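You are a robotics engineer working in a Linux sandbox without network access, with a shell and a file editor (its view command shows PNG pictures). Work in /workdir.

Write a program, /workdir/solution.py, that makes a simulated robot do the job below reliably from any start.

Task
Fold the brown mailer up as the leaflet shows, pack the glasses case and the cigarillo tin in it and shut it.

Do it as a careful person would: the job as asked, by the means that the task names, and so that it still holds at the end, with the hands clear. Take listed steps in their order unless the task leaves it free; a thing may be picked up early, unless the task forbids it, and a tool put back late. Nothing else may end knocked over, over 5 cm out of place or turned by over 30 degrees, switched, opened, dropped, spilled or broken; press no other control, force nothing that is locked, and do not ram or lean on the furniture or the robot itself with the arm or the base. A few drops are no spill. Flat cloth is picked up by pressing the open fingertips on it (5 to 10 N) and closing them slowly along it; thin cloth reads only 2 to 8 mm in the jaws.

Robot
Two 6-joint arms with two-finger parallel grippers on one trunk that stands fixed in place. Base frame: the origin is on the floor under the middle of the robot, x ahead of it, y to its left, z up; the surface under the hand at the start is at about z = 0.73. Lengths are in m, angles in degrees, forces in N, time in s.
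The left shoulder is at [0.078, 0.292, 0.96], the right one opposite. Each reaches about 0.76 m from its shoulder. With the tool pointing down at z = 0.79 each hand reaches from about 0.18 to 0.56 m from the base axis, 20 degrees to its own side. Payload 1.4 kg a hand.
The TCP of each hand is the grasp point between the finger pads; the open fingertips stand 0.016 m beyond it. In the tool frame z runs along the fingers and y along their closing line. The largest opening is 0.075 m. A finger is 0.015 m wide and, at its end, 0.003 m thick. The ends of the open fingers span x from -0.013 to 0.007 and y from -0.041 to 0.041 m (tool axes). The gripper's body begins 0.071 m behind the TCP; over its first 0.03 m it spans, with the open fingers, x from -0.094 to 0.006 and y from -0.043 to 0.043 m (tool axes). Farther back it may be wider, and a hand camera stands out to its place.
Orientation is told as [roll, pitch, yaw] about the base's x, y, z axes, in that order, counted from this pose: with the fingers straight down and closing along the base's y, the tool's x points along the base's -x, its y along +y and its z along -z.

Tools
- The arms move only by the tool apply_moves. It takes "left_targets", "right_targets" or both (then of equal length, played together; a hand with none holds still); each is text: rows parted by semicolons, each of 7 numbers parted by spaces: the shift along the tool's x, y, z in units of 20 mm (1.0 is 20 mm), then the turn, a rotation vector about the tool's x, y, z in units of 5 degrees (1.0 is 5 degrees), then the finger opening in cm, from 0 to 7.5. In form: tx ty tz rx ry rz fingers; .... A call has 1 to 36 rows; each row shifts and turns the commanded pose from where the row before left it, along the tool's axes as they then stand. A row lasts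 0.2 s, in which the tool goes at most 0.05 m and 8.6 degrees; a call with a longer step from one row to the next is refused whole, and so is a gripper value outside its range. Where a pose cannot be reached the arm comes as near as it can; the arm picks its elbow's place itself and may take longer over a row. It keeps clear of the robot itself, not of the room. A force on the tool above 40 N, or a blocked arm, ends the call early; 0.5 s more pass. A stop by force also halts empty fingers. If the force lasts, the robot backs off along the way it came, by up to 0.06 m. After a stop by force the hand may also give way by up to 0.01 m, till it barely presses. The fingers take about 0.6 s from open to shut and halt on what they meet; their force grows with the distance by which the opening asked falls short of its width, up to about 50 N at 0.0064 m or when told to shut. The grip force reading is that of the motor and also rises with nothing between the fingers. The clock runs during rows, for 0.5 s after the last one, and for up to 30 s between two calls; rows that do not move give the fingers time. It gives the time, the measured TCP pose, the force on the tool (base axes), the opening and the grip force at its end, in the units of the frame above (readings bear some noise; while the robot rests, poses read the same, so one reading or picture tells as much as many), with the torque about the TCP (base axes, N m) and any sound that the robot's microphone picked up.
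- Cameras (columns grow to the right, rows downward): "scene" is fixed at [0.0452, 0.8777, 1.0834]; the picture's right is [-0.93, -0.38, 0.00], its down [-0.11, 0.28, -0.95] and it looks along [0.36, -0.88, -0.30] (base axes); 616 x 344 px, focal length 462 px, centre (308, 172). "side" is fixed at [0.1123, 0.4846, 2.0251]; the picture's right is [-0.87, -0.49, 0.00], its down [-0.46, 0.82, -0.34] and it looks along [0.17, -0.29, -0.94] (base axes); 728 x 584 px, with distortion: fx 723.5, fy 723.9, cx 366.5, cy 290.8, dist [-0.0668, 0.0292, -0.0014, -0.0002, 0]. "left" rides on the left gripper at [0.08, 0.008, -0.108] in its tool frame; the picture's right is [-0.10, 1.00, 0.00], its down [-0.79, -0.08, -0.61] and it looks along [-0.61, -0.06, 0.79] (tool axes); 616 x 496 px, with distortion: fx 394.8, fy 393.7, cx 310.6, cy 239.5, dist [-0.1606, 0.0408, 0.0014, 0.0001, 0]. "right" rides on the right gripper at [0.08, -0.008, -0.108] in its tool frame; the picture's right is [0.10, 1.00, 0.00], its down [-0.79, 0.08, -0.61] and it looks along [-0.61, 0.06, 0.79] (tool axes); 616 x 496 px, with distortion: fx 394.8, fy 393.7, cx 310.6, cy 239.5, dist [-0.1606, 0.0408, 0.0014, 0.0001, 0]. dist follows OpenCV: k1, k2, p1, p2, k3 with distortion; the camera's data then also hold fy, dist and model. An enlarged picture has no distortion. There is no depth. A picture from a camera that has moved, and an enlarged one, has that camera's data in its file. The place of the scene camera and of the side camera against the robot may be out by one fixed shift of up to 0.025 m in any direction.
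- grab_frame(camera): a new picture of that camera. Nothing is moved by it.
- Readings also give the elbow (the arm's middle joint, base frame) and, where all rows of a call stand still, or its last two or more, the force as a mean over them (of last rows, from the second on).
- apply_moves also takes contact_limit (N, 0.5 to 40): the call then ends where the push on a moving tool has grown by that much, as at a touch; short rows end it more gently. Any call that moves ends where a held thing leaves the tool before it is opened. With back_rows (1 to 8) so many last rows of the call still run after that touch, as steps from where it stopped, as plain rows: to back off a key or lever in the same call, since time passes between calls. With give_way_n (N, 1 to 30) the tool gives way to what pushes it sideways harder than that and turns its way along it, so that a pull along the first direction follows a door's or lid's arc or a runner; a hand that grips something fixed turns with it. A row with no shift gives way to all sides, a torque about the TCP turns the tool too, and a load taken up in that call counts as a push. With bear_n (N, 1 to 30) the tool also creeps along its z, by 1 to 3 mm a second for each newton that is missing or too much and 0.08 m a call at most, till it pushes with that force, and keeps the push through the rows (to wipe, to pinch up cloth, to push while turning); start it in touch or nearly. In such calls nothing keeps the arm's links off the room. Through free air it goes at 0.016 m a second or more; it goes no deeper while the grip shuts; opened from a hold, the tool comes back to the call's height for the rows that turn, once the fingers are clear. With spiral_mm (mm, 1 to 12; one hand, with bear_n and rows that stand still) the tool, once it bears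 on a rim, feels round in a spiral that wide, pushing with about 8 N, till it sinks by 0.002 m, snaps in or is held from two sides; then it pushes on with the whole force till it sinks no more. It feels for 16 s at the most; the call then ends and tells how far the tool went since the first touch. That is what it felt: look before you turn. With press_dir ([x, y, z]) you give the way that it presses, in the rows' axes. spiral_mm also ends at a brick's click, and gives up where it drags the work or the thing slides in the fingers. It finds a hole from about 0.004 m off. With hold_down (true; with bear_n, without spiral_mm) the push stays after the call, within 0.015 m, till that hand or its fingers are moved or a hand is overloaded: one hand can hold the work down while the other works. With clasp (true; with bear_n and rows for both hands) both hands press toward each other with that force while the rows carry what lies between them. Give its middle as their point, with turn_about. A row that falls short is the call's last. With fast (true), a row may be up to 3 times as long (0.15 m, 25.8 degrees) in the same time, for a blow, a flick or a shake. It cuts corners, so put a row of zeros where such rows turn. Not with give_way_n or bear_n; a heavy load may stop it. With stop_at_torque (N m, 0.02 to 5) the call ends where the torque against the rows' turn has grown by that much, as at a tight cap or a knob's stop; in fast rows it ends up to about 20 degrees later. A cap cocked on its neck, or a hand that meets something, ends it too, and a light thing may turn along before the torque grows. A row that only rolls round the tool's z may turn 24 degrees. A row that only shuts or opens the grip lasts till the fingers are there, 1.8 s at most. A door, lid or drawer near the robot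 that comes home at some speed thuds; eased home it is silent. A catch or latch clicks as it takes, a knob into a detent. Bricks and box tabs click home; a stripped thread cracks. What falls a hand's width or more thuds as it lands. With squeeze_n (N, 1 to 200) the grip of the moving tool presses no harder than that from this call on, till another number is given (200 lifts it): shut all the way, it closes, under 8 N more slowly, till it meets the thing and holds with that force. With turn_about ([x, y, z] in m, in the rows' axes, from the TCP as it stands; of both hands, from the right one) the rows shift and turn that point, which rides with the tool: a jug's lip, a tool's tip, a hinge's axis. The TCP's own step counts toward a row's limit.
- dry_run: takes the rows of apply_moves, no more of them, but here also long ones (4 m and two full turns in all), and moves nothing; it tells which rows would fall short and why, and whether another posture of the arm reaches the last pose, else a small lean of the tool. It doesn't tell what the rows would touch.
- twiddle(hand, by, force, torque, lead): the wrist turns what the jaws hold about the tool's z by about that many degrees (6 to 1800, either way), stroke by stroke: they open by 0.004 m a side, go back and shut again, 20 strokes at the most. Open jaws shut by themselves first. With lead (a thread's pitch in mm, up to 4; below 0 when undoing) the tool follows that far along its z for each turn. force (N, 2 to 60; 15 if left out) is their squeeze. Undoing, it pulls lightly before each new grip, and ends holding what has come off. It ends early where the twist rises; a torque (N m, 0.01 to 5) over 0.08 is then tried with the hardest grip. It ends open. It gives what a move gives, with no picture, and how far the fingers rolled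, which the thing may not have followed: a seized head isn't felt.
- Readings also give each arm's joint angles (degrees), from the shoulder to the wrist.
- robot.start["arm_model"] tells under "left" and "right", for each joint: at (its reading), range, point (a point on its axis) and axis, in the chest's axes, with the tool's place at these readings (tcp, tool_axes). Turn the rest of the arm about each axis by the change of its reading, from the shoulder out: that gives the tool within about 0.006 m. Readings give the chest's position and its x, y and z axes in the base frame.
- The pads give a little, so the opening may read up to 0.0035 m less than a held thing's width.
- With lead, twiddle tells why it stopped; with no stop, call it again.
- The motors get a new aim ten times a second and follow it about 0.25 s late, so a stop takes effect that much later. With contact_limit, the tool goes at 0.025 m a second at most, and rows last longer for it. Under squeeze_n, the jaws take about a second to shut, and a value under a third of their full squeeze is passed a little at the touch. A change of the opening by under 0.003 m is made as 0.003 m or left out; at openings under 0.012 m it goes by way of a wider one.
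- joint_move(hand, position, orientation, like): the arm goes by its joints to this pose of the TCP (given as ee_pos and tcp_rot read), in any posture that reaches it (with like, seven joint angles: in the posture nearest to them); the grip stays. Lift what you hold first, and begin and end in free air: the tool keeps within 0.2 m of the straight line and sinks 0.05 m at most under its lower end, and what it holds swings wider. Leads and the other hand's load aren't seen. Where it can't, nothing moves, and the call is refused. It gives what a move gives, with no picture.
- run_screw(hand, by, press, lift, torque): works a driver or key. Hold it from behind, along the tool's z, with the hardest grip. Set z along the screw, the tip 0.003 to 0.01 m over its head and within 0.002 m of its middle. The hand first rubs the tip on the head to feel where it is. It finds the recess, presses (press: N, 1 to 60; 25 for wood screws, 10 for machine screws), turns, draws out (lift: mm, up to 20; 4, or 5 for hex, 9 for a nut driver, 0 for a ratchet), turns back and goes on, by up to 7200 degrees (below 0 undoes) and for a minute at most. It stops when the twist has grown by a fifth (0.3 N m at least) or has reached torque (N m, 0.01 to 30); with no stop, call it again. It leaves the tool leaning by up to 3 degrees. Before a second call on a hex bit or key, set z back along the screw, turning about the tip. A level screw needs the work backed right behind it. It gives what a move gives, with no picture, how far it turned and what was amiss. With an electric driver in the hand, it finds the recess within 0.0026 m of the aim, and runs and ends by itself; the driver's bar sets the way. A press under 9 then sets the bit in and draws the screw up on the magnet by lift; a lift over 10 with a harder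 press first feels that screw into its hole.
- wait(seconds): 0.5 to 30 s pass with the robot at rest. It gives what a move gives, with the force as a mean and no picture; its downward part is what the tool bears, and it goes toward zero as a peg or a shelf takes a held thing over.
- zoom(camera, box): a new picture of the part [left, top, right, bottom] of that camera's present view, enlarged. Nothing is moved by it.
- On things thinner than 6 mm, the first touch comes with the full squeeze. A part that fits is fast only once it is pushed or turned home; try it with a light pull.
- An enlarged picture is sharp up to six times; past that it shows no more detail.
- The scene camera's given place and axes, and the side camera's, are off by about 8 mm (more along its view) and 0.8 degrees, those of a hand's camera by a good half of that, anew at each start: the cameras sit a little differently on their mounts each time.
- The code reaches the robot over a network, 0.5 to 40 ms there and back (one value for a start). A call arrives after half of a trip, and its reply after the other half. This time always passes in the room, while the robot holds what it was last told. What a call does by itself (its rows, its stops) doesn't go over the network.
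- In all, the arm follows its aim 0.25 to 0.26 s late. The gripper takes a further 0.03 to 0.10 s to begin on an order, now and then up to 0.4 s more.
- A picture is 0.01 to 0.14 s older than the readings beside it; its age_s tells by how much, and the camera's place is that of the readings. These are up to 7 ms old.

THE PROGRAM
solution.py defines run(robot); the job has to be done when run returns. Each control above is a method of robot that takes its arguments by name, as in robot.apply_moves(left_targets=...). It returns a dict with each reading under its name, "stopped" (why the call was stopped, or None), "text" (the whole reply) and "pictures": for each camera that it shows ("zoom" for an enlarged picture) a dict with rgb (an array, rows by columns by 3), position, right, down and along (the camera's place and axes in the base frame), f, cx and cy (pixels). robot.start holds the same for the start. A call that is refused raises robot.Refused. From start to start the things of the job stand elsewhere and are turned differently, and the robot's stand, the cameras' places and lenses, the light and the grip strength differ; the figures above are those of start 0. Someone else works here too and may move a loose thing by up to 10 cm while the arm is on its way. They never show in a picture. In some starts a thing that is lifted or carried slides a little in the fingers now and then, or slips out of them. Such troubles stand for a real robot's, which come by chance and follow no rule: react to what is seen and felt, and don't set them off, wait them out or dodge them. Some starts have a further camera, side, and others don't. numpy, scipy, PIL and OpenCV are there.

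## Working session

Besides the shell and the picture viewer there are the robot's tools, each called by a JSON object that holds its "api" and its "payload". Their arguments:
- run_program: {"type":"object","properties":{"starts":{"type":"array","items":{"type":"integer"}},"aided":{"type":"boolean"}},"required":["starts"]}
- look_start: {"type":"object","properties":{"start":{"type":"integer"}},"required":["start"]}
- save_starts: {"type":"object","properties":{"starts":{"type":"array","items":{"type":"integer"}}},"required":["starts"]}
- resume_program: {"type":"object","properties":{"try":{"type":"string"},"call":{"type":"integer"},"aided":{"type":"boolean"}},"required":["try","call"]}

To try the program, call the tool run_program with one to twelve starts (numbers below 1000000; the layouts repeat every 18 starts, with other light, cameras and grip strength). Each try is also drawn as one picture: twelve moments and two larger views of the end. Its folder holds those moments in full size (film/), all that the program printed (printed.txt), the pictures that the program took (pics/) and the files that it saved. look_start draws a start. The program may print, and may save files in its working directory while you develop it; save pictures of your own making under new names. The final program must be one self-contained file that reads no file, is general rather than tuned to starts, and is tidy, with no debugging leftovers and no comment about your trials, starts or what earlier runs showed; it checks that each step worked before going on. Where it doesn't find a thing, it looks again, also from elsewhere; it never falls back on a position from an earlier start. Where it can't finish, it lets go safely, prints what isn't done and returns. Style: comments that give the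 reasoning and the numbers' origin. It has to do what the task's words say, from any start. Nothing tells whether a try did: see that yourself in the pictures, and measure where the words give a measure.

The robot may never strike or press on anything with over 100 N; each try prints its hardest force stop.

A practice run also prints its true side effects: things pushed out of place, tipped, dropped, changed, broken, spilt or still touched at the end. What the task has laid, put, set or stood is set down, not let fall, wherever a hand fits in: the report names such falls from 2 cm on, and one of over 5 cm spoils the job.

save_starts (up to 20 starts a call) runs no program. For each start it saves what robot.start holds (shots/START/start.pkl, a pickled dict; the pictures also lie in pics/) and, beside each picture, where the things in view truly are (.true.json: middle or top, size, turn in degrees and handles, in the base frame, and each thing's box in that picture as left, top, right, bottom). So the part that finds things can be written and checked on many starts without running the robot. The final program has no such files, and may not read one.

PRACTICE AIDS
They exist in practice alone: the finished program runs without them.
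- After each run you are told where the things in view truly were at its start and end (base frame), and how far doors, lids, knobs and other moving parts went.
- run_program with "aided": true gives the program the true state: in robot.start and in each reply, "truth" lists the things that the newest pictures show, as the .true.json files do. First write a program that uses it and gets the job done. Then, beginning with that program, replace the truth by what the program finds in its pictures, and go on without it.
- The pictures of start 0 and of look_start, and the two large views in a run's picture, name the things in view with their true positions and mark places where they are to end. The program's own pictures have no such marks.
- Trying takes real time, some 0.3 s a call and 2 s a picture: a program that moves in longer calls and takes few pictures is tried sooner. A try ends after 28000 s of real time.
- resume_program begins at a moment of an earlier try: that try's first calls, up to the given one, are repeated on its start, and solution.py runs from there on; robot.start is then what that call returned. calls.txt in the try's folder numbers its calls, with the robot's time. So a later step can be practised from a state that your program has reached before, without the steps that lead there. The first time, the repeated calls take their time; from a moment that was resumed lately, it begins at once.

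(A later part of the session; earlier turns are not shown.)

```bash
cd /workdir/dev; cat base.py vis.py body.py
```

```text
import re
from collections import namedtuple

import numpy as np
import cv2
from scipy.spatial.distance import cdist
from scipy.spatial.transform import Rotation as Rot

R0 = np.diag([-1.0, 1.0, -1.0])
UP = np.array([0.0, 0.0, 1.0])
HANDS = ('left', 'right')

def unit(v):
    v = np.asarray(v, float)
    return v / np.linalg.norm(v)

def turn(axis, deg):
    return Rot.from_rotvec(unit(axis) * np.radians(deg)).as_matrix()

def from_rpy(rpy):
    return Rot.from_euler('xyz', rpy, degrees=True).as_matrix() @ R0

def to_rpy(R):
    return Rot.from_matrix(R @ R0).as_euler('xyz', degrees=True)

def rotvec(R):
    return cv2.Rodrigues(np.ascontiguousarray(R))[0].ravel()

def rotmat(v):
    return cv2.Rodrigues(np.asarray(v, float))[0]

class Kin:
    def __init__(self, m, chest):
        k = [0, 1, 3, 4, 5, 6]
        self.at = np.radians(np.array(m['at'])[k])
        self.lim = np.radians(np.array(m['range'])[k])
        self.pt = np.array(m['point'])[k] + chest
        self.ax = np.array([unit(m['axis'][i]) for i in k])
        self.p0 = np.array(m['tcp']) + chest
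        u, _, vt = np.linalg.svd(np.array(m['tool_axes']).T)
        self.R0 = u @ vt
    def fk(self, q):
        R, t = np.eye(3), np.zeros(3)
        pts, axs = [], []
        for i in range(6):
            pts.append(R @ self.pt[i] + t); axs.append(R @ self.ax[i])
            Ri = rotmat(self.ax[i] * (q[i] - self.at[i]))
            t = t + R @ (self.pt[i] - Ri @ self.pt[i]); R = R @ Ri
        return R @ self.p0 + t, R @ self.R0, np.array(pts), np.array(axs)
    def jac(self, q):
        p, R, pts, axs = self.fk(q)
        return p, R, np.vstack([np.cross(axs, p - pts).T, axs.T])
    def guess(self, p):
        d = p - self.pt[0]
        return np.array([np.arctan2(d[1], d[0]) * self.ax[0, 2], 0.9, 1.5, 0.7, 1.57, 0])
    def ik(self, p, R, q0, n=40):
        q = np.array(q0, float)
        W = np.array([1, 1, 1, .2, .2, .2])
        for _ in range(n):
            pc, Rc, J = self.jac(q)
            e = np.r_[p - pc, rotvec(R @ Rc.T)] * W
            if np.linalg.norm(e) < 3e-5: break
            J = J * W[:, None]
            dq = np.linalg.solve(J.T @ J + 1e-5 * np.eye(6), J.T @ e)
            dq *= min(1, 0.4 / np.abs(dq).max())
            q = np.clip(q + dq, self.lim[:, 0], self.lim[:, 1])
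        return q, np.linalg.norm(e)


# ---- mailer model (mm, flat blank frame: u toward the lid, v to the left)
def _mirror(half):
    return half + [(u, -v) for u, v in half[::-1]]

def _blank():
    P = {}
    P['base'] = (None, None, None, [(-59, -98), (59, -98), (59, 98), (-59, 98)])
    P['front'] = ('base', (-59, 0), (0, 1), _mirror([(-116, 0.1), (-118.5, 7), (-127, 11), (-127, 95), (-59, 95)]))
    P['back'] = ('base', (59, 0), (0, -1), _mirror([(127, 95), (59, 95)]))
    P['lid'] = ('back', (127, 0), (0, -1), _mirror([(241.5, 87.5), (127, 87.5)]))
    P['flap'] = ('lid', (241.5, 0), (0, -1), _mirror([(302.5, 60), (300.5, 69.5), (296, 76), (289, 80.5), (281, 82), (241.5, 82)]))
    ear = [(62.3, 95), (62.3, 145.3), (66, 149.3), (108.7, 149.3), (122.7, 124.5), (124.5, 95)]
    for n, s in (('L', 1), ('R', -1)):
        def add(name, parent, v, pts):
            P[name + n] = (parent, (0, s * v), (s, 0), [(a, s * b) for a, b in pts])
        add('fear', 'front', 95, [(-u, v) for u, v in ear])
        add('bear', 'back', 95, ear)
        add('outer', 'base', 98.2, [(59, 98.2), (60.5, 104), (60.5, 166.3), (-60.5, 166.3), (-60.5, 104), (-59, 98.2)])
        add('top', 'outer' + n, 166.3, [(56.2, 166.3), (56, 173), (-56, 173), (-56.2, 166.3)])
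        add('inner', 'top' + n, 173, [(56, 173), (53, 238.3), (-53, 238.3), (-56, 173)])
        add('wing', 'lid', 87.5, [(129.8, 87.5), (131.2, 97), (135, 106), (141, 115), (151.4, 126), (164.8, 136.7), (178, 145.3), (213.5, 145.3), (234.6, 87.5)])
    out = {}
    for name, (parent, at, axis, pts) in P.items():
        pts = np.array(pts, float) / 1000
        if np.sum(pts[:, 0] * np.roll(pts[:, 1], -1) - pts[:, 1] * np.roll(pts[:, 0], -1)) < 0:
            pts = pts[::-1]
        out[name] = dict(parent=parent, poly=pts, at=None if at is None else np.array([*at, 0]) / 1000,
                         axis=None if axis is None else np.array([*axis, 0.0]))
    return out

PANELS = _blank()
NAMES = list(PANELS)
HALF = 0.0015
TABLE = 0.73

def inside(poly, p):
    a, b = poly, np.roll(poly, -1, 0)
    x, y = p[:, :1], p[:, 1:2]
    cross = ((a[:, 1] > y) != (b[:, 1] > y)) & (x < a[:, 0] + (y - a[:, 1]) * (b[:, 0] - a[:, 0]) / (b[:, 1] - a[:, 1] + 1e-12))
    return cross.sum(1) % 2 == 1

def _edge_points(gap=0.004):
    pts, tan, idx, cut = [], [], [], []
    for i, name in enumerate(NAMES):
        loops = [PANELS[name]['poly']]
        if name == 'base':
            for su in (1, -1):
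                for sv in (1, -1):
                    u, v = sorted([su * 0.0185, su * 0.0435]), sorted([sv * 0.089, sv * 0.094])
                    loops.append(np.array([(u[0], v[0]), (u[0], v[1]), (u[1], v[1]), (u[1], v[0])]))
        for k, loop in enumerate(loops):
            for a, b in zip(loop, np.roll(loop, -1, 0)):
                length = np.linalg.norm(b - a)
                if length < 0.0045: continue
                n = max(1, int(length / gap))
                t = (b - a) / length
                p = a + np.outer((np.arange(n) + 0.5) / n, b - a)
                beyond = p + 0.0008 * np.array([t[1], -t[0]])
                free = np.ones(n, bool)
                if k == 0:
                    for o in NAMES: free &= ~inside(PANELS[o]['poly'], beyond)
                pts += list(p); tan += [t] * n; idx += [i] * n; cut += list(free)
    z = np.zeros((len(pts), 1))
    return np.hstack([pts, z]), np.hstack([tan, z]), np.array(idx), np.array(cut)

EDGE_P, EDGE_T, EDGE_I, EDGE_CUT = _edge_points()

def fold(ang):
    """Rotation and shift of every panel from the flat blank's frame to the box frame (mid-plane at z=0)."""
    Rs, ts = {}, {}
    for name, p in PANELS.items():
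        if p['parent'] is None:
            Rs[name], ts[name] = np.eye(3), np.array([0, 0, HALF])
        else:
            H = rotmat(p['axis'] * np.radians(ang.get(name, 0.0)))
            Rp = Rs[p['parent']]
            Rs[name], ts[name] = Rp @ H, ts[p['parent']] + Rp @ (p['at'] - H @ p['at'])
    return np.array([Rs[n] for n in NAMES]), np.array([ts[n] for n in NAMES])

class View:
    def __init__(self, pic):
        self.rgb = pic['rgb']
        u, _, vt = np.linalg.svd(np.array([pic['right'], pic['down'], pic['along']], float).T)
        self.R, self.p = u @ vt, np.array(pic['position'], float)
        self.f = np.array([pic['f'], pic.get('fy', pic['f'])], float)
        self.c = np.array([pic['cx'], pic['cy']], float)
        self.dist = np.array(pic.get('dist', np.zeros(5)), float)
        self.size = np.array(self.rgb.shape[1::-1])
        im = cv2.GaussianBlur(self.rgb.astype(np.float32), (0, 0), 0.7)
        self.im = im
        self.warm = (im[..., 0] - im[..., 2]) / (im[..., 0] + im[..., 2] + 25)
    def pix(self, C):
        """Pixels of points in the camera's frame."""
        xy = C[..., :2] / np.maximum(C[..., 2:], 1e-3)
        x, y = xy[..., 0], xy[..., 1]
        r2 = np.minimum(x * x + y * y, 1.6)
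        k1, k2, p1, p2, k3 = self.dist
        g = 1 + r2 * (k1 + r2 * (k2 + r2 * k3))
        d = np.stack([x * g + 2 * p1 * x * y + p2 * (r2 + 2 * x * x), y * g + p1 * (r2 + 2 * y * y) + 2 * p2 * x * y], -1)
        return d * self.f + self.c - 0.5
    def project(self, P):
        return self.pix((np.asarray(P) - self.p) @ self.R)
    def rays(self, px):
        K = np.array([[self.f[0], 0, self.c[0] - 0.5], [0, self.f[1], self.c[1] - 0.5], [0, 0, 1]])
        xy = cv2.undistortPointsIter(np.asarray(px, float).reshape(-1, 1, 2), K, self.dist, None, None, (3, 20, 1e-6))[:, 0]
        return np.hstack([xy, np.ones((len(xy), 1))]) @ self.R.T
    def on_plane(self, px, z):
        d = self.rays(px)
        return self.p + d * ((z - self.p[2]) / d[:, 2:])
    def sample(self, img, px):
        px = px.astype(np.float32)
        return cv2.remap(img, px[..., 0], px[..., 1], cv2.INTER_LINEAR, borderMode=cv2.BORDER_REPLICATE)

FINGER = np.array([(0, 1.5, 12, 5), (-1, 3, -2, 7), (-14, 3, -2, 7), (-2, 5, -18, 8), (-16, 5, -18, 8), (-30, 4, -18, 7), (-4, 8, -36, 11),
                   (-24, 8, -36, 10), (-46, 5, -36, 9)] + [(x, 12, -58, 14) for x in (-6, -25, -44, -63, -83)]) / 1000
PALM = np.array([(x, y, -77, 14) for x in (-8, -44, -80) for y in (-32, 0, 32)] + [(-44, 0, z, 31) for z in (-100, -125, -150, -175)]
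                + [(-86, 0, -97, 18), (88, 0, -118, 26)] + [(x, 0, -116, 9) for x in (0, 18, 36, 54)]) / 1000
BEAM = np.array([[-0.2, -0.48, 0.78], [0.147, 0.48, 0.892]])

def balls(kin, q, grip):
    p, R, pts, axs = kin.fk(q)
    f = FINGER + [0, grip / 200, 0, 0]
    hand = np.vstack([f, f * [1, -1, 1, 1], PALM])
    arch = np.cross(unit(pts[3] - pts[2]), axs[2]) * 0.03
    out = axs[4] * np.sign(axs[4] @ (pts[4] - pts[3]))
    limb = [(*(pts[4] + out * 0.012), 0.035), (*(pts[4] + out * 0.034), 0.036), (*((pts[3] + pts[4]) / 2 + out * 0.035), 0.032), (*pts[3], 0.046), (*pts[2], 0.045)]
    limb += [(*(pts[3] + (pts[2] - pts[3] + arch) * t), 0.033) for t in (0.17, 0.33, 0.5, 0.67, 0.83)]
    limb += [(*(pts[2] + (pts[1] - pts[2]) * t), 0.036) for t in (0.2, 0.4)]
    return np.vstack([np.column_stack([hand[:, :3] @ R.T + p, hand[:, 3]]), limb])

def apart(a, b):
    return (cdist(a[:, :3], b[:, :3]) - a[:, 3:] - b[:, 3]).min()

def off_box(centres, radii, low, high):
    return (np.linalg.norm(np.maximum(np.maximum(low - centres, centres - high), 0), axis=-1) - radii).min()
```

```bash
cd /workdir/dev; cat est.py arm.py
```

```text
HINGES = NAMES[1:]
def _moves(hinge, name):
    while name is not None and name != hinge:
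        name = PANELS[name]['parent']
    return name == hinge
CARRIES = np.array([[_moves(h, n) for n in NAMES] for h in HINGES])
BOUNDS = [np.array([[*f(PANELS[n]['poly'], 0), z] for n in NAMES]) for f, z in ((np.min, -HALF), (np.max, HALF))]
APEX = np.array([0.006, 0.039, 0.0135])
LAG_GAIN = np.array([0.3, 0.1, 0.08, 0.17, 0.2, 0.2])
FLEX = 0.05

def gravity_torque(kin, q):
    p, R, pts, axs = kin.fk(q)
    hand = p + R @ [-0.044, 0, -0.13]
    loads = [(1.0, hand, 6), (0.6, pts[3], 3), (0.6, (pts[2] + pts[3]) / 2, 3), (1.0, (pts[1] + pts[2]) / 2, 2)]
    tau = np.zeros(6)
    for m, c, n in loads:
        d = c - pts[:n]
        tau[:n] += 9.8 * m * (d[:, 0] * axs[:n, 1] - d[:, 1] * axs[:n, 0])
    return tau

def dead_band(kin, q):
    return np.radians([0.4, 0.15 + 0.13 * abs(gravity_torque(kin, q)[1]), 0.75, 0.7, 0.65, 0.6])

def bend(kin, q, lag):
    d = 1.3 * dead_band(kin, q)
    return FLEX * lag + (LAG_GAIN - FLEX) * np.clip(lag, -d, d)

def tip_pixel(view, guess):
    x, y = np.round(guess).astype(int)
    win = cv2.resize(view.im[y - 40:y + 50, x - 45:x + 45].mean(-1), None, fx=4, fy=4, interpolation=cv2.INTER_CUBIC)
    dark, light = np.percentile(win[240:], 10), np.percentile(win[:160], 25)
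    if light < dark * 1.5 + 8: return None
    n, lab, st, _ = cv2.connectedComponentsWithStats((win < (dark + light) / 2).astype(np.uint8))
    k = [i for i in range(1, n) if st[i, 1] + st[i, 3] == 360 and st[i, 4] > 3000]
    if len(k) != 1 or st[k[0], 1] < 8: return None
    rows, cols = np.nonzero(lab == k[0])
    top = rows < rows.min() + 24
    if not 300 < top.sum() < 1400: return None
    return np.array([cols[top].mean() + 0.5, rows[top].mean() + 0.5]) / 4 - 0.5 + [x - 45, y - 40]

class World:
    def __init__(self, kin):
        self.kin = kin
        self.at, x, s = {}, [], []
        def add(name, mean, sd):
            self.at[name] = slice(len(x), len(x) + len(sd)); x.extend(mean); s.extend(sd)
        for h in HANDS:
            add(h, np.radians([0] * 6 + [0, 0.1, 1, 1]), np.radians([1, 1.3, 1.5, 1.7, 1.7, 2, 0.1, 0.2, 0.7, 0.7]))
            add(h + ' cam', [0] * 3, np.radians([0.5] * 3))
        for c in ('scene', 'side'):
            add(c, [0] * 6, [0.015] * 3 + [0.015] * 3)
        add('box', [0] * 3, [0.1, 0.1, 0.5])
        add('fold', [0] * len(HINGES), [1e-3] * len(HINGES))
        add('play', [0] * 6, [1] * 6)
        self.x, self.P = np.array(x, float), np.diag(np.array(s) ** 2)
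        self.mount = {h: np.zeros(3) for h in HANDS}
        self.local = {h: np.zeros(6) for h in HANDS}
    def basis(self, h, q):
        tau = gravity_torque(self.kin[h], q) - [0, 8, 4.5, 0, 0, 0]
        return np.hstack([np.eye(6), np.diag(tau)[:, 1:5]])
    def offset(self, h, q):
        return self.basis(h, q) @ self.x[self.at[h]] + self.local[h]
    def frame(self, x=None):
        bx, by, a = (self.x if x is None else x)[self.at['box']]
        return rotmat(UP * a), np.array([bx, by, TABLE])
    def angles(self, x=None):
        return dict(zip(HINGES, np.degrees((self.x if x is None else x)[self.at['fold']])))
    def panels(self, x=None, folds={}):
        Rb, c = self.frame(x)
        Rs, ts = fold({**self.angles(x), **folds})
        return Rb @ Rs, ts @ Rb.T + c
    def off_card(self, b, folds={}, only=None):
        Rs, ts = self.panels(None, folds)
        k = [NAMES.index(n) for n in only or NAMES]
        local = np.einsum('kji,nkj->nki', Rs[k], b[:, None, :3] - ts[k])
        return min(off_box(local, b[:, 3:], BOUNDS[0][k], BOUNDS[1][k]), 1 if only else (b[:, 2] - b[:, 3]).min() - TABLE)
    def set_fold(self, name, deg, sd):
        i = self.at['fold'].start + HINGES.index(name)
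        self.x[i] = np.radians(deg)
        self.loosen(i, np.radians(sd), keep=False)
    def loosen(self, i, sd, keep=True):
        if not keep:
            self.P[i, :] = 0; self.P[:, i] = 0
        self.P[i, i] += sd ** 2
    def camera(self, shot, x):
        """Camera pose, and its twist (shift of its place, turn) per state variable."""
        A = np.zeros((6, len(x)))
        name = shot['name']
        if name in HANDS:
            Bq = self.basis(name, shot['q'])
            q = shot['q'] + shot['bend'] + Bq @ x[self.at[name]] + x[self.at['play']]
            p, R, pts, axs = self.kin[name].fk(q)
            D = rotmat(x[self.at[name + ' cam']])
            tip = APEX * [1, 0, 1]
            pc = p + R @ (tip + D @ (shot['p'] + self.mount[name] - tip))
            J = np.vstack([np.cross(axs, pc - pts).T, axs.T])
            A[:, self.at[name]] = J @ Bq
            A[:, self.at['play']] = J
            A[:, self.at[name + ' cam']] = np.vstack([np.cross(R.T, pc - p - R @ tip).T, R])
            return R @ D @ shot['R'], pc, A
        d = x[self.at[name]]
        A[:, self.at[name]] = np.eye(6)
        return rotmat(d[3:]) @ shot['R'], shot['p'] + d[:3], A
    def edges(self, shot, x, sel):
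        """Pixels, outward normals and Jacobian along the normals of the model's edge points."""
        v = shot['view']
        Rc, pc, A = self.camera(shot, x)
        Rs, ts = self.panels(x)
        i = EDGE_I[sel]
        face = np.sign(np.sum(Rs[:, :, 2] * (pc - ts), 1))
        P = np.einsum('nij,nj->ni', Rs[i], EDGE_P[sel] + np.outer(face[i] * HALF, UP)) + ts[i]
        T = np.einsum('nij,nj->ni', Rs[i], EDGE_T[sel])
        N = np.cross(T, Rs[i][:, :, 2])
        C = (P - pc) @ Rc
        a = v.pix(C)
        G = np.stack([(v.pix(C + 1e-5 * Rc[k]) - a) / 1e-5 for k in range(3)], -1)
        t = np.einsum('nij,nj->ni', G, T)
        n = np.stack([t[:, 1], -t[:, 0]], 1) / (np.linalg.norm(t, axis=1)[:, None] + 1e-9)
        g = np.einsum('ni,nij->nj', n, G)
        flip = np.where(np.sum(g * N, 1) < 0, -1, 1)[:, None]
        n, g = n * flip, g * flip
        J = -np.hstack([g, np.cross(P - pc, g)]) @ A
        c = self.frame(x)[1]
        J[:, self.at['box']] = np.column_stack([g[:, :2], np.cross(P - c, g)[:, 2]])
        M = np.cross(P, g)
        for k, hname in enumerate(HINGES):
            ax = Rs[k + 1] @ PANELS[hname]['axis']; piv = Rs[k + 1] @ PANELS[hname]['at'] + ts[k + 1]
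            J[:, self.at['fold'].start + k] = CARRIES[k][i] * (M @ ax - g @ np.cross(ax, piv))
        ok = (C[:, 2] > 0.03) & (np.abs(C[:, :2]).max(1) < C[:, 2]) & (a > 5).all(1) & (a < v.size - 5).all(1)
        return a, n, J, ok, P
    def fit(self, shot, x0, ranges):
        v = shot['view']
        sel = np.nonzero(EDGE_CUT)[0]
        x = x0.copy()
        Pi = np.linalg.inv(self.P)
        for reach in ranges:
            a, n, J, ok, _ = self.edges(shot, x, sel)
            s = np.arange(-reach - 2, reach + 2.1)
            px = a[:, None] + s[None, :, None] * n[:, None]
            k = v.sample(v.warm, px)
            g = (k[:, :-4] + 1.5 * k[:, 1:-3] - 1.5 * k[:, 3:-1] - k[:, 4:]) / 2.5
            g[v.sample(shot['mask'], px)[:, 2:-2] > 0] = 0
            j = np.clip((g * np.exp(-0.5 * (s[2:-2] / reach) ** 2)).argmax(1), 1, g.shape[1] - 2)
            i = np.arange(len(j))
            d = s[2:-2][j] + np.clip(0.5 * (g[i, j - 1] - g[i, j + 1]) / np.minimum(g[i, j - 1] - 2 * g[i, j] + g[i, j + 1], -1e-6), -1, 1)
            ok &= g[i, j] > 0.04
            dx = np.zeros(len(x)); sc = max(0.7, reach / 4)
            for _ in range(4):
                r = d - J @ dx
                w = ok / (1 + (r / sc) ** 2) ** 2 / sc ** 2 / 8
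                H = J.T @ (J * w[:, None]) + Pi
                dx = np.linalg.solve(H, J.T @ (w * d) - Pi @ (x - self.x))
            x += dx
        good = ok & (np.abs(d - J @ dx) < 1.5)
        return dict(x=x, H=H, good=int(good.sum()), seen=int(ok.sum()), cost=(x - self.x) @ Pi @ (x - self.x))
    def update(self, shot, tries=6, seed=0):
        v = shot['view']
        m = ((v.im.mean(-1) < 75) & (v.warm < 0.12)).astype(np.uint8)
        shot['mask'] = cv2.dilate(cv2.morphologyEx(m, cv2.MORPH_OPEN, np.ones((9, 9), np.uint8)), np.ones((9, 9), np.uint8)).astype(np.float32)
        pl = self.at['play']
        self.x[pl] = 0
        for i, sd in zip(range(pl.start, pl.stop), np.radians([0.15, 0.2, 0.2, 0.3, 0.35, 0.35])):
            self.loosen(i, sd, keep=False)
        rng = np.random.default_rng(seed)
        L = np.linalg.cholesky(self.P + 1e-14 * np.eye(len(self.x)))
        best = None
        for k in range(tries):
            f = self.fit(shot, self.x + (k > 0) * L @ rng.normal(size=len(self.x)), (40, 30, 20, 12, 8, 5, 4, 3)[(k == 0) * 2:])
            if best is None or f['good'] - f['cost'] > best['good'] - best['cost']: best = f
        if best['good'] > 50:
            self.x, self.P = best['x'], np.linalg.inv(best['H'])
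            self.P = (self.P + self.P.T) / 2
            if shot['name'] in HANDS: self.local[shot['name']] = self.x[pl].copy()
        return best

STIFF = np.array([80, 80, 80, 10, 10, 10.0])
TIP = np.array([0, 0, 0.016])
HEEL = np.array([0.006, 0, -0.071])
SIDE = {'left': 1, 'right': -1}
OTHER = {'left': 'right', 'right': 'left'}
U, V = np.array([1.0, 0, 0]), np.array([0, 1.0, 0])
FREE = np.zeros(6)
Way = namedtuple('Way', 'p R grip force', defaults=[FREE])

Sweep = namedtuple('Sweep', 'spare true ordered')

def gap(a, b):
    if a.true is None or b.true is None: return 1.0
    return min(apart(a.true, b.true) - 0.008, apart(a.ordered, b.ordered) - 0.012)

class Halt(Exception):
    pass

class Stopped(Halt):
    pass

def between(a, b, t):
    return Way(a.p + (b.p - a.p) * t, a.R @ rotmat(rotvec(a.R.T @ b.R) * t), b.grip, a.force + (b.force - a.force) * t)

def steps(a, b, step, deg):
    return int(np.ceil(max(np.linalg.norm(b.p - a.p) / step, np.degrees(np.linalg.norm(rotvec(a.R.T @ b.R))) / deg, np.linalg.norm(b.force - a.force) / 3, 0.5)))

def fill(first, ways, step, deg):
    out = []
    for a, b in zip([first] + ways, ways):
        n = steps(a, b, step, deg)
        out += [between(a, b, (i + 1) / n) for i in range(n)]
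    return out

class Arm:
    def __init__(self, name, start, world):
        self.name, self.world, self.kin = name, world, world.kin[name]
        self.sync(start)
        self.play = np.zeros(6)
    def sync(self, r):
        h = self.name
        self.cmd = Way(np.array(r[h + '_ee_pos']), from_rpy(r[h + '_tcp_rot']), float(np.clip(r[h + '_opening'] * 100, 0, 7.5)))
        self.read(r)
        self.q_aim = self.q_true()
        self.aim = Way(*self.true(), self.cmd.grip)
    def read(self, r):
        h = self.name
        self.p_read, self.R_read = np.array(r[h + '_ee_pos']), from_rpy(r[h + '_tcp_rot'])
        q = np.radians(np.array(r[h + '_joint angles'])[[0, 1, 3, 4, 5, 6]])
        self.q = self.kin.ik(self.p_read, self.R_read, q, 3)[0]
        self.lag = self.q - self.kin.ik(self.cmd.p, self.cmd.R, self.q, 8)[0]
        self.force, self.opening = np.array(r[h + '_ft_force']), r[h + '_opening']
    def q_true(self):
        return self.q + bend(self.kin, self.q, self.lag) + self.world.offset(self.name, self.q)
    def true(self):
        return self.kin.fk(self.q_true())[:2]
    def body(self):
        return Sweep(1, *[balls(self.kin, q, self.aim.grip) for q in (self.q_aim, self.order(self.q_aim, self.aim.force))])
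    def command(self, way):
        """The pose to command so that the hand truly comes to this way point."""
        q, err = self.kin.ik(way.p, way.R, self.q_aim)
        if err > 0.004: raise Halt('the %s arm cannot reach %s' % (self.name, np.round(way.p * 1000)))
        d = dead_band(self.kin, q)
        self.play = np.clip(self.play + 4 * (q - self.q_aim), -d, d)
        self.aim, self.q_aim = way, q
        return self.target()
    def order(self, q, force, play=0):
        lead = play + self.kin.jac(q)[2].T @ force / STIFF
        return q - self.world.offset(self.name, q - self.world.offset(self.name, q)) + lead + bend(self.kin, q, lead)
    def target(self):
        q = self.order(self.q_aim, self.aim.force, self.play)
        p, R = self.kin.fk(np.clip(q, self.kin.lim[:, 0] + 0.01, self.kin.lim[:, 1] - 0.01))[:2]
        return Way(p, R, self.aim.grip)
    def row(self, way):
        a, self.cmd = self.cmd, way
        return ' '.join('%.5f' % x for x in [*(a.R.T @ (way.p - a.p) / 0.02), *(np.degrees(rotvec(a.R.T @ way.R)) / 5), way.grip])

class Rig:
    sounds = ''
    def __init__(self, robot):
        self.robot = robot
        s = self.last = robot.start
        chest = np.array(s['chest position'])
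        self.world = World({h: Kin(s['arm_model'][h], chest) for h in HANDS})
        self.arm = {h: Arm(h, s, self.world) for h in HANDS}
    def B(self, *uvz):
        Rb, c = self.world.frame()
        return c + Rb @ np.ravel(uvz) / 1000
    def inB(self, p):
        Rb, c = self.world.frame()
        return (p - c) @ Rb * 1000
    def way(self, at, R, grip, force=(0, 0, 0), pad=0, tip=None):
        """The fingertips' lowest corner at a place of the box frame; pad = +-1 names one finger's pad."""
        Rb = self.world.frame()[0]
        if tip is None: tip = TIP + [np.clip(-0.04 * R[2, 0], -0.005, 0.004), pad * grip / 200, 0]
        return Way(self.B(at) - Rb @ R @ tip, Rb @ R, grip, np.r_[Rb @ force, Rb @ np.cross(R @ tip, force)])
    def send(self, cmds, carrying=False, **kw):
        todo = [{h: c[min(i, len(c) - 1)] for h, c in cmds.items()} for i in range(max(map(len, cmds.values())))]
        while todo:
            seq, at = [], {h: self.arm[h].cmd for h in HANDS}
            for nxt in todo:
                m = max(steps(at[h], nxt[h], 0.049, 8.5) for h in nxt)
                seq += [{h: between(at[h], nxt[h], (k + 1) / m) for h in nxt} for k in range(m)]
                at = nxt
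            idle = {h: self.arm[h].cmd for h in HANDS if h not in seq[0]}
            self.take(self.robot.apply_moves(**{h + '_targets': ';'.join(self.arm[h].row(s[h]) for s in seq[:36]) for h in seq[0]}, **kw))
            todo, why = seq[36:], self.last['stopped'] or ''.join(l for l in self.last['text'].split('\n') if 'out of reach' in l)
            if 'left the tool' in why and not carrying:
                # Card that slides between the jaws passes for a lost load; the stop has reset both commands.
                for a in self.arm.values(): a.cmd = Way(a.p_read, a.R_read, a.cmd.grip)
                todo = [{**idle, **s} for s in seq[int(re.search(r'row (\d+)', why).group(1)) - 1:]]
            elif why:
                for a in self.arm.values(): a.sync(self.last)
                raise Stopped(why)
    def take(self, r):
        self.last = r
        self.sounds += r['text']
        for a in self.arm.values(): a.read(r)
    def move(self, ways, step=0.025, deg=7, rest=0, **kw):
        cmds = {}
        for h, w in ways.items():
            a = self.arm[h]
            out = [a.command(x) for x in fill(a.aim, w, step, deg)]
            cmds[h] = out + out[-1:] * rest
        self.send(cmds, **kw)
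    def settle(self, h, tol=0.0015, tries=4):
        """Nudge the joints that rest short of their aim."""
        a = self.arm[h]
        for _ in range(tries):
            p, R = a.true()
            if np.linalg.norm(p - a.aim.p) < tol and np.linalg.norm(rotvec(R.T @ a.aim.R)) < 0.03: return
            e = a.q_aim - a.q_true()
            J = a.kin.jac(a.q_aim)[2]
            big = (np.linalg.norm(J[:3] * e, axis=0) > tol * 0.4) | (np.abs(e) > 0.015)
            d = dead_band(a.kin, a.q_aim)
            now = -a.lag - e / (1 + LAG_GAIN)
            push = np.where(np.sign(e) == np.sign(-a.lag), np.maximum(np.abs(a.lag), 0.8 * d), 0.8 * d) * np.sign(e)
            a.play = np.where(big, np.clip(push, -2 * d, 2 * d), now)
            self.send({h: [a.target()]})
    def sweep(self, h, ways, card=False, q=None, load=None, only=None):
        """Where the arm would be along these way points, and its least spare room (m) to the joints' ends, the robot's beam and the card."""
        a = self.arm[h]
        kin = a.kin
        q = kin.guess(ways[0].p) if q is None else q
        least, bodies = 1.0, []
        for w in ways:
            q, err = kin.ik(w.p, w.R, q)
            if err > 0.001: return Sweep(-1 - err, None, None)
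            both = q, a.order(q, w.force)
            bodies.append([balls(kin, x, w.grip) for x in both])
            for x, b in zip(both, bodies[-1]):
                ends = np.minimum(np.degrees(x - kin.lim[:, 0]) - [0, 0, 20, 2, 2, 1], np.degrees(kin.lim[:, 1] - x) - [0, 0, 6, 2, 2, 1])
                least = min(least, ends.min() * 0.002, off_box(b[:, :3], b[:, 3], *BEAM) - 0.008)
            b = bodies[-1][0]
            if only: least = min(least, self.world.off_card(b, only=only) + 0.008)
            if load is not None: least = min(least, self.world.off_card(np.column_stack([w.p + load[:, :3] @ w.R.T, load[:, 3]]), only=NAMES))
            least = min(least, self.world.off_card(b) if card else (b[2 * len(FINGER):, 2] - b[2 * len(FINGER):, 3]).min() - TABLE + 0.005)
        return Sweep(least, *[np.vstack(b) for b in zip(*bodies)])
    def room(self, h, ways, other=None, **kw):
        s = self.sweep(h, ways, **kw)
        return min(s.spare, gap(s, other or self.arm[OTHER[h]].body()))
    def best(self, h, options, plan, other=None, least=-0.006, **kw):
        """The first option that leaves 15 mm to spare, else the roomiest."""
        found = []
        for o in options:
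            found.append(self.room(h, plan(o), other, **kw))
            if found[-1] > 0.015: break
        if max(found) < least: raise Halt('the %s arm has no room to work (%.3f)' % (h, max(found)))
        self.note('best %.3f %s' % (max(found), options[int(np.argmax(found))]))
        return options[int(np.argmax(found))]
    def travel(self, h, to, load=None):
        """Through free air, by the lowest detour that keeps off the card and the other arm."""
        a = self.arm[h]
        start = a.aim._replace(force=FREE)
        back, aside = -self.world.frame()[0][:, 0], V * SIDE[h]
        top = max(start.p[2], to.p[2])
        found = []
        for shift in (0 * UP, 0.05 * UP, 0.1 * UP, 0.05 * (UP + back), 0.1 * (UP + aside), 0.1 * UP + 0.06 * back, 0.16 * UP + 0.06 * aside, 0.08 * UP + 0.2 * aside, 0.22 * UP + 0.1 * aside):
            via = [w._replace(p=np.r_[w.p[:2], top] + shift, grip=min(start.grip, w.grip)) for w in (start, to)] if shift.any() else []
            path = fill(start, via + [to], 0.02, 12)
            ends = min(self.room(h, [w], card=True, q=a.q_aim, load=load) for w in (start, to))
            found.append((self.room(h, path, card=True, q=a.q_aim, load=load), via))
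            if found[-1][0] >= min(0.012, ends - 0.001): break
        spare, via = max(found, key=lambda f: f[0])
        if spare < min(-0.005, ends - 0.005): raise Halt('no free way for the %s arm (%.3f)' % (h, spare))
        self.move({h: via + [to]}, step=0.04, deg=8, carrying=load is not None)
    def shoot(self, name, box=None):
        r = self.robot.grab_frame(camera=name) if box is None else self.robot.zoom(camera=name, box=box)
        return self.shot(name, r['pictures'][name if box is None else 'zoom'])
    def shot(self, name, pic):
        v = View(pic)
        if name not in HANDS:
            return dict(name=name, view=v, R=v.R, p=v.p)
        a = self.arm[name]
        return dict(name=name, view=v, R=a.R_read.T @ v.R, p=a.R_read.T @ (v.p - a.p_read), q=a.q.copy(), bend=bend(a.kin, a.q, a.lag))
    def find_tips(self, shot):
        h = shot['name']; v = shot['view']; a = self.arm[h]
        half = APEX[1] - (0.075 - a.opening) / 2
        px = [tip_pixel(v, v.pix((APEX * [1, 0, 1] + [0, s * half, 0] - shot['p']) @ shot['R'])) for s in (-1, 1)]
        if px[0] is None or px[1] is None: return None
        r = v.rays(np.array(px)) @ v.R @ shot['R'].T
        t = np.linalg.lstsq(np.stack([-r[0], r[1]], 1), [0, 2 * half, 0], rcond=None)[0]
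        if np.linalg.norm(r[1] * t[1] - r[0] * t[0] - [0, 2 * half, 0]) > 0.002: return None
        return APEX * [1, 0, 1] - shot['p'] - (r[0] * t[0] + r[1] * t[1]) / 2
```

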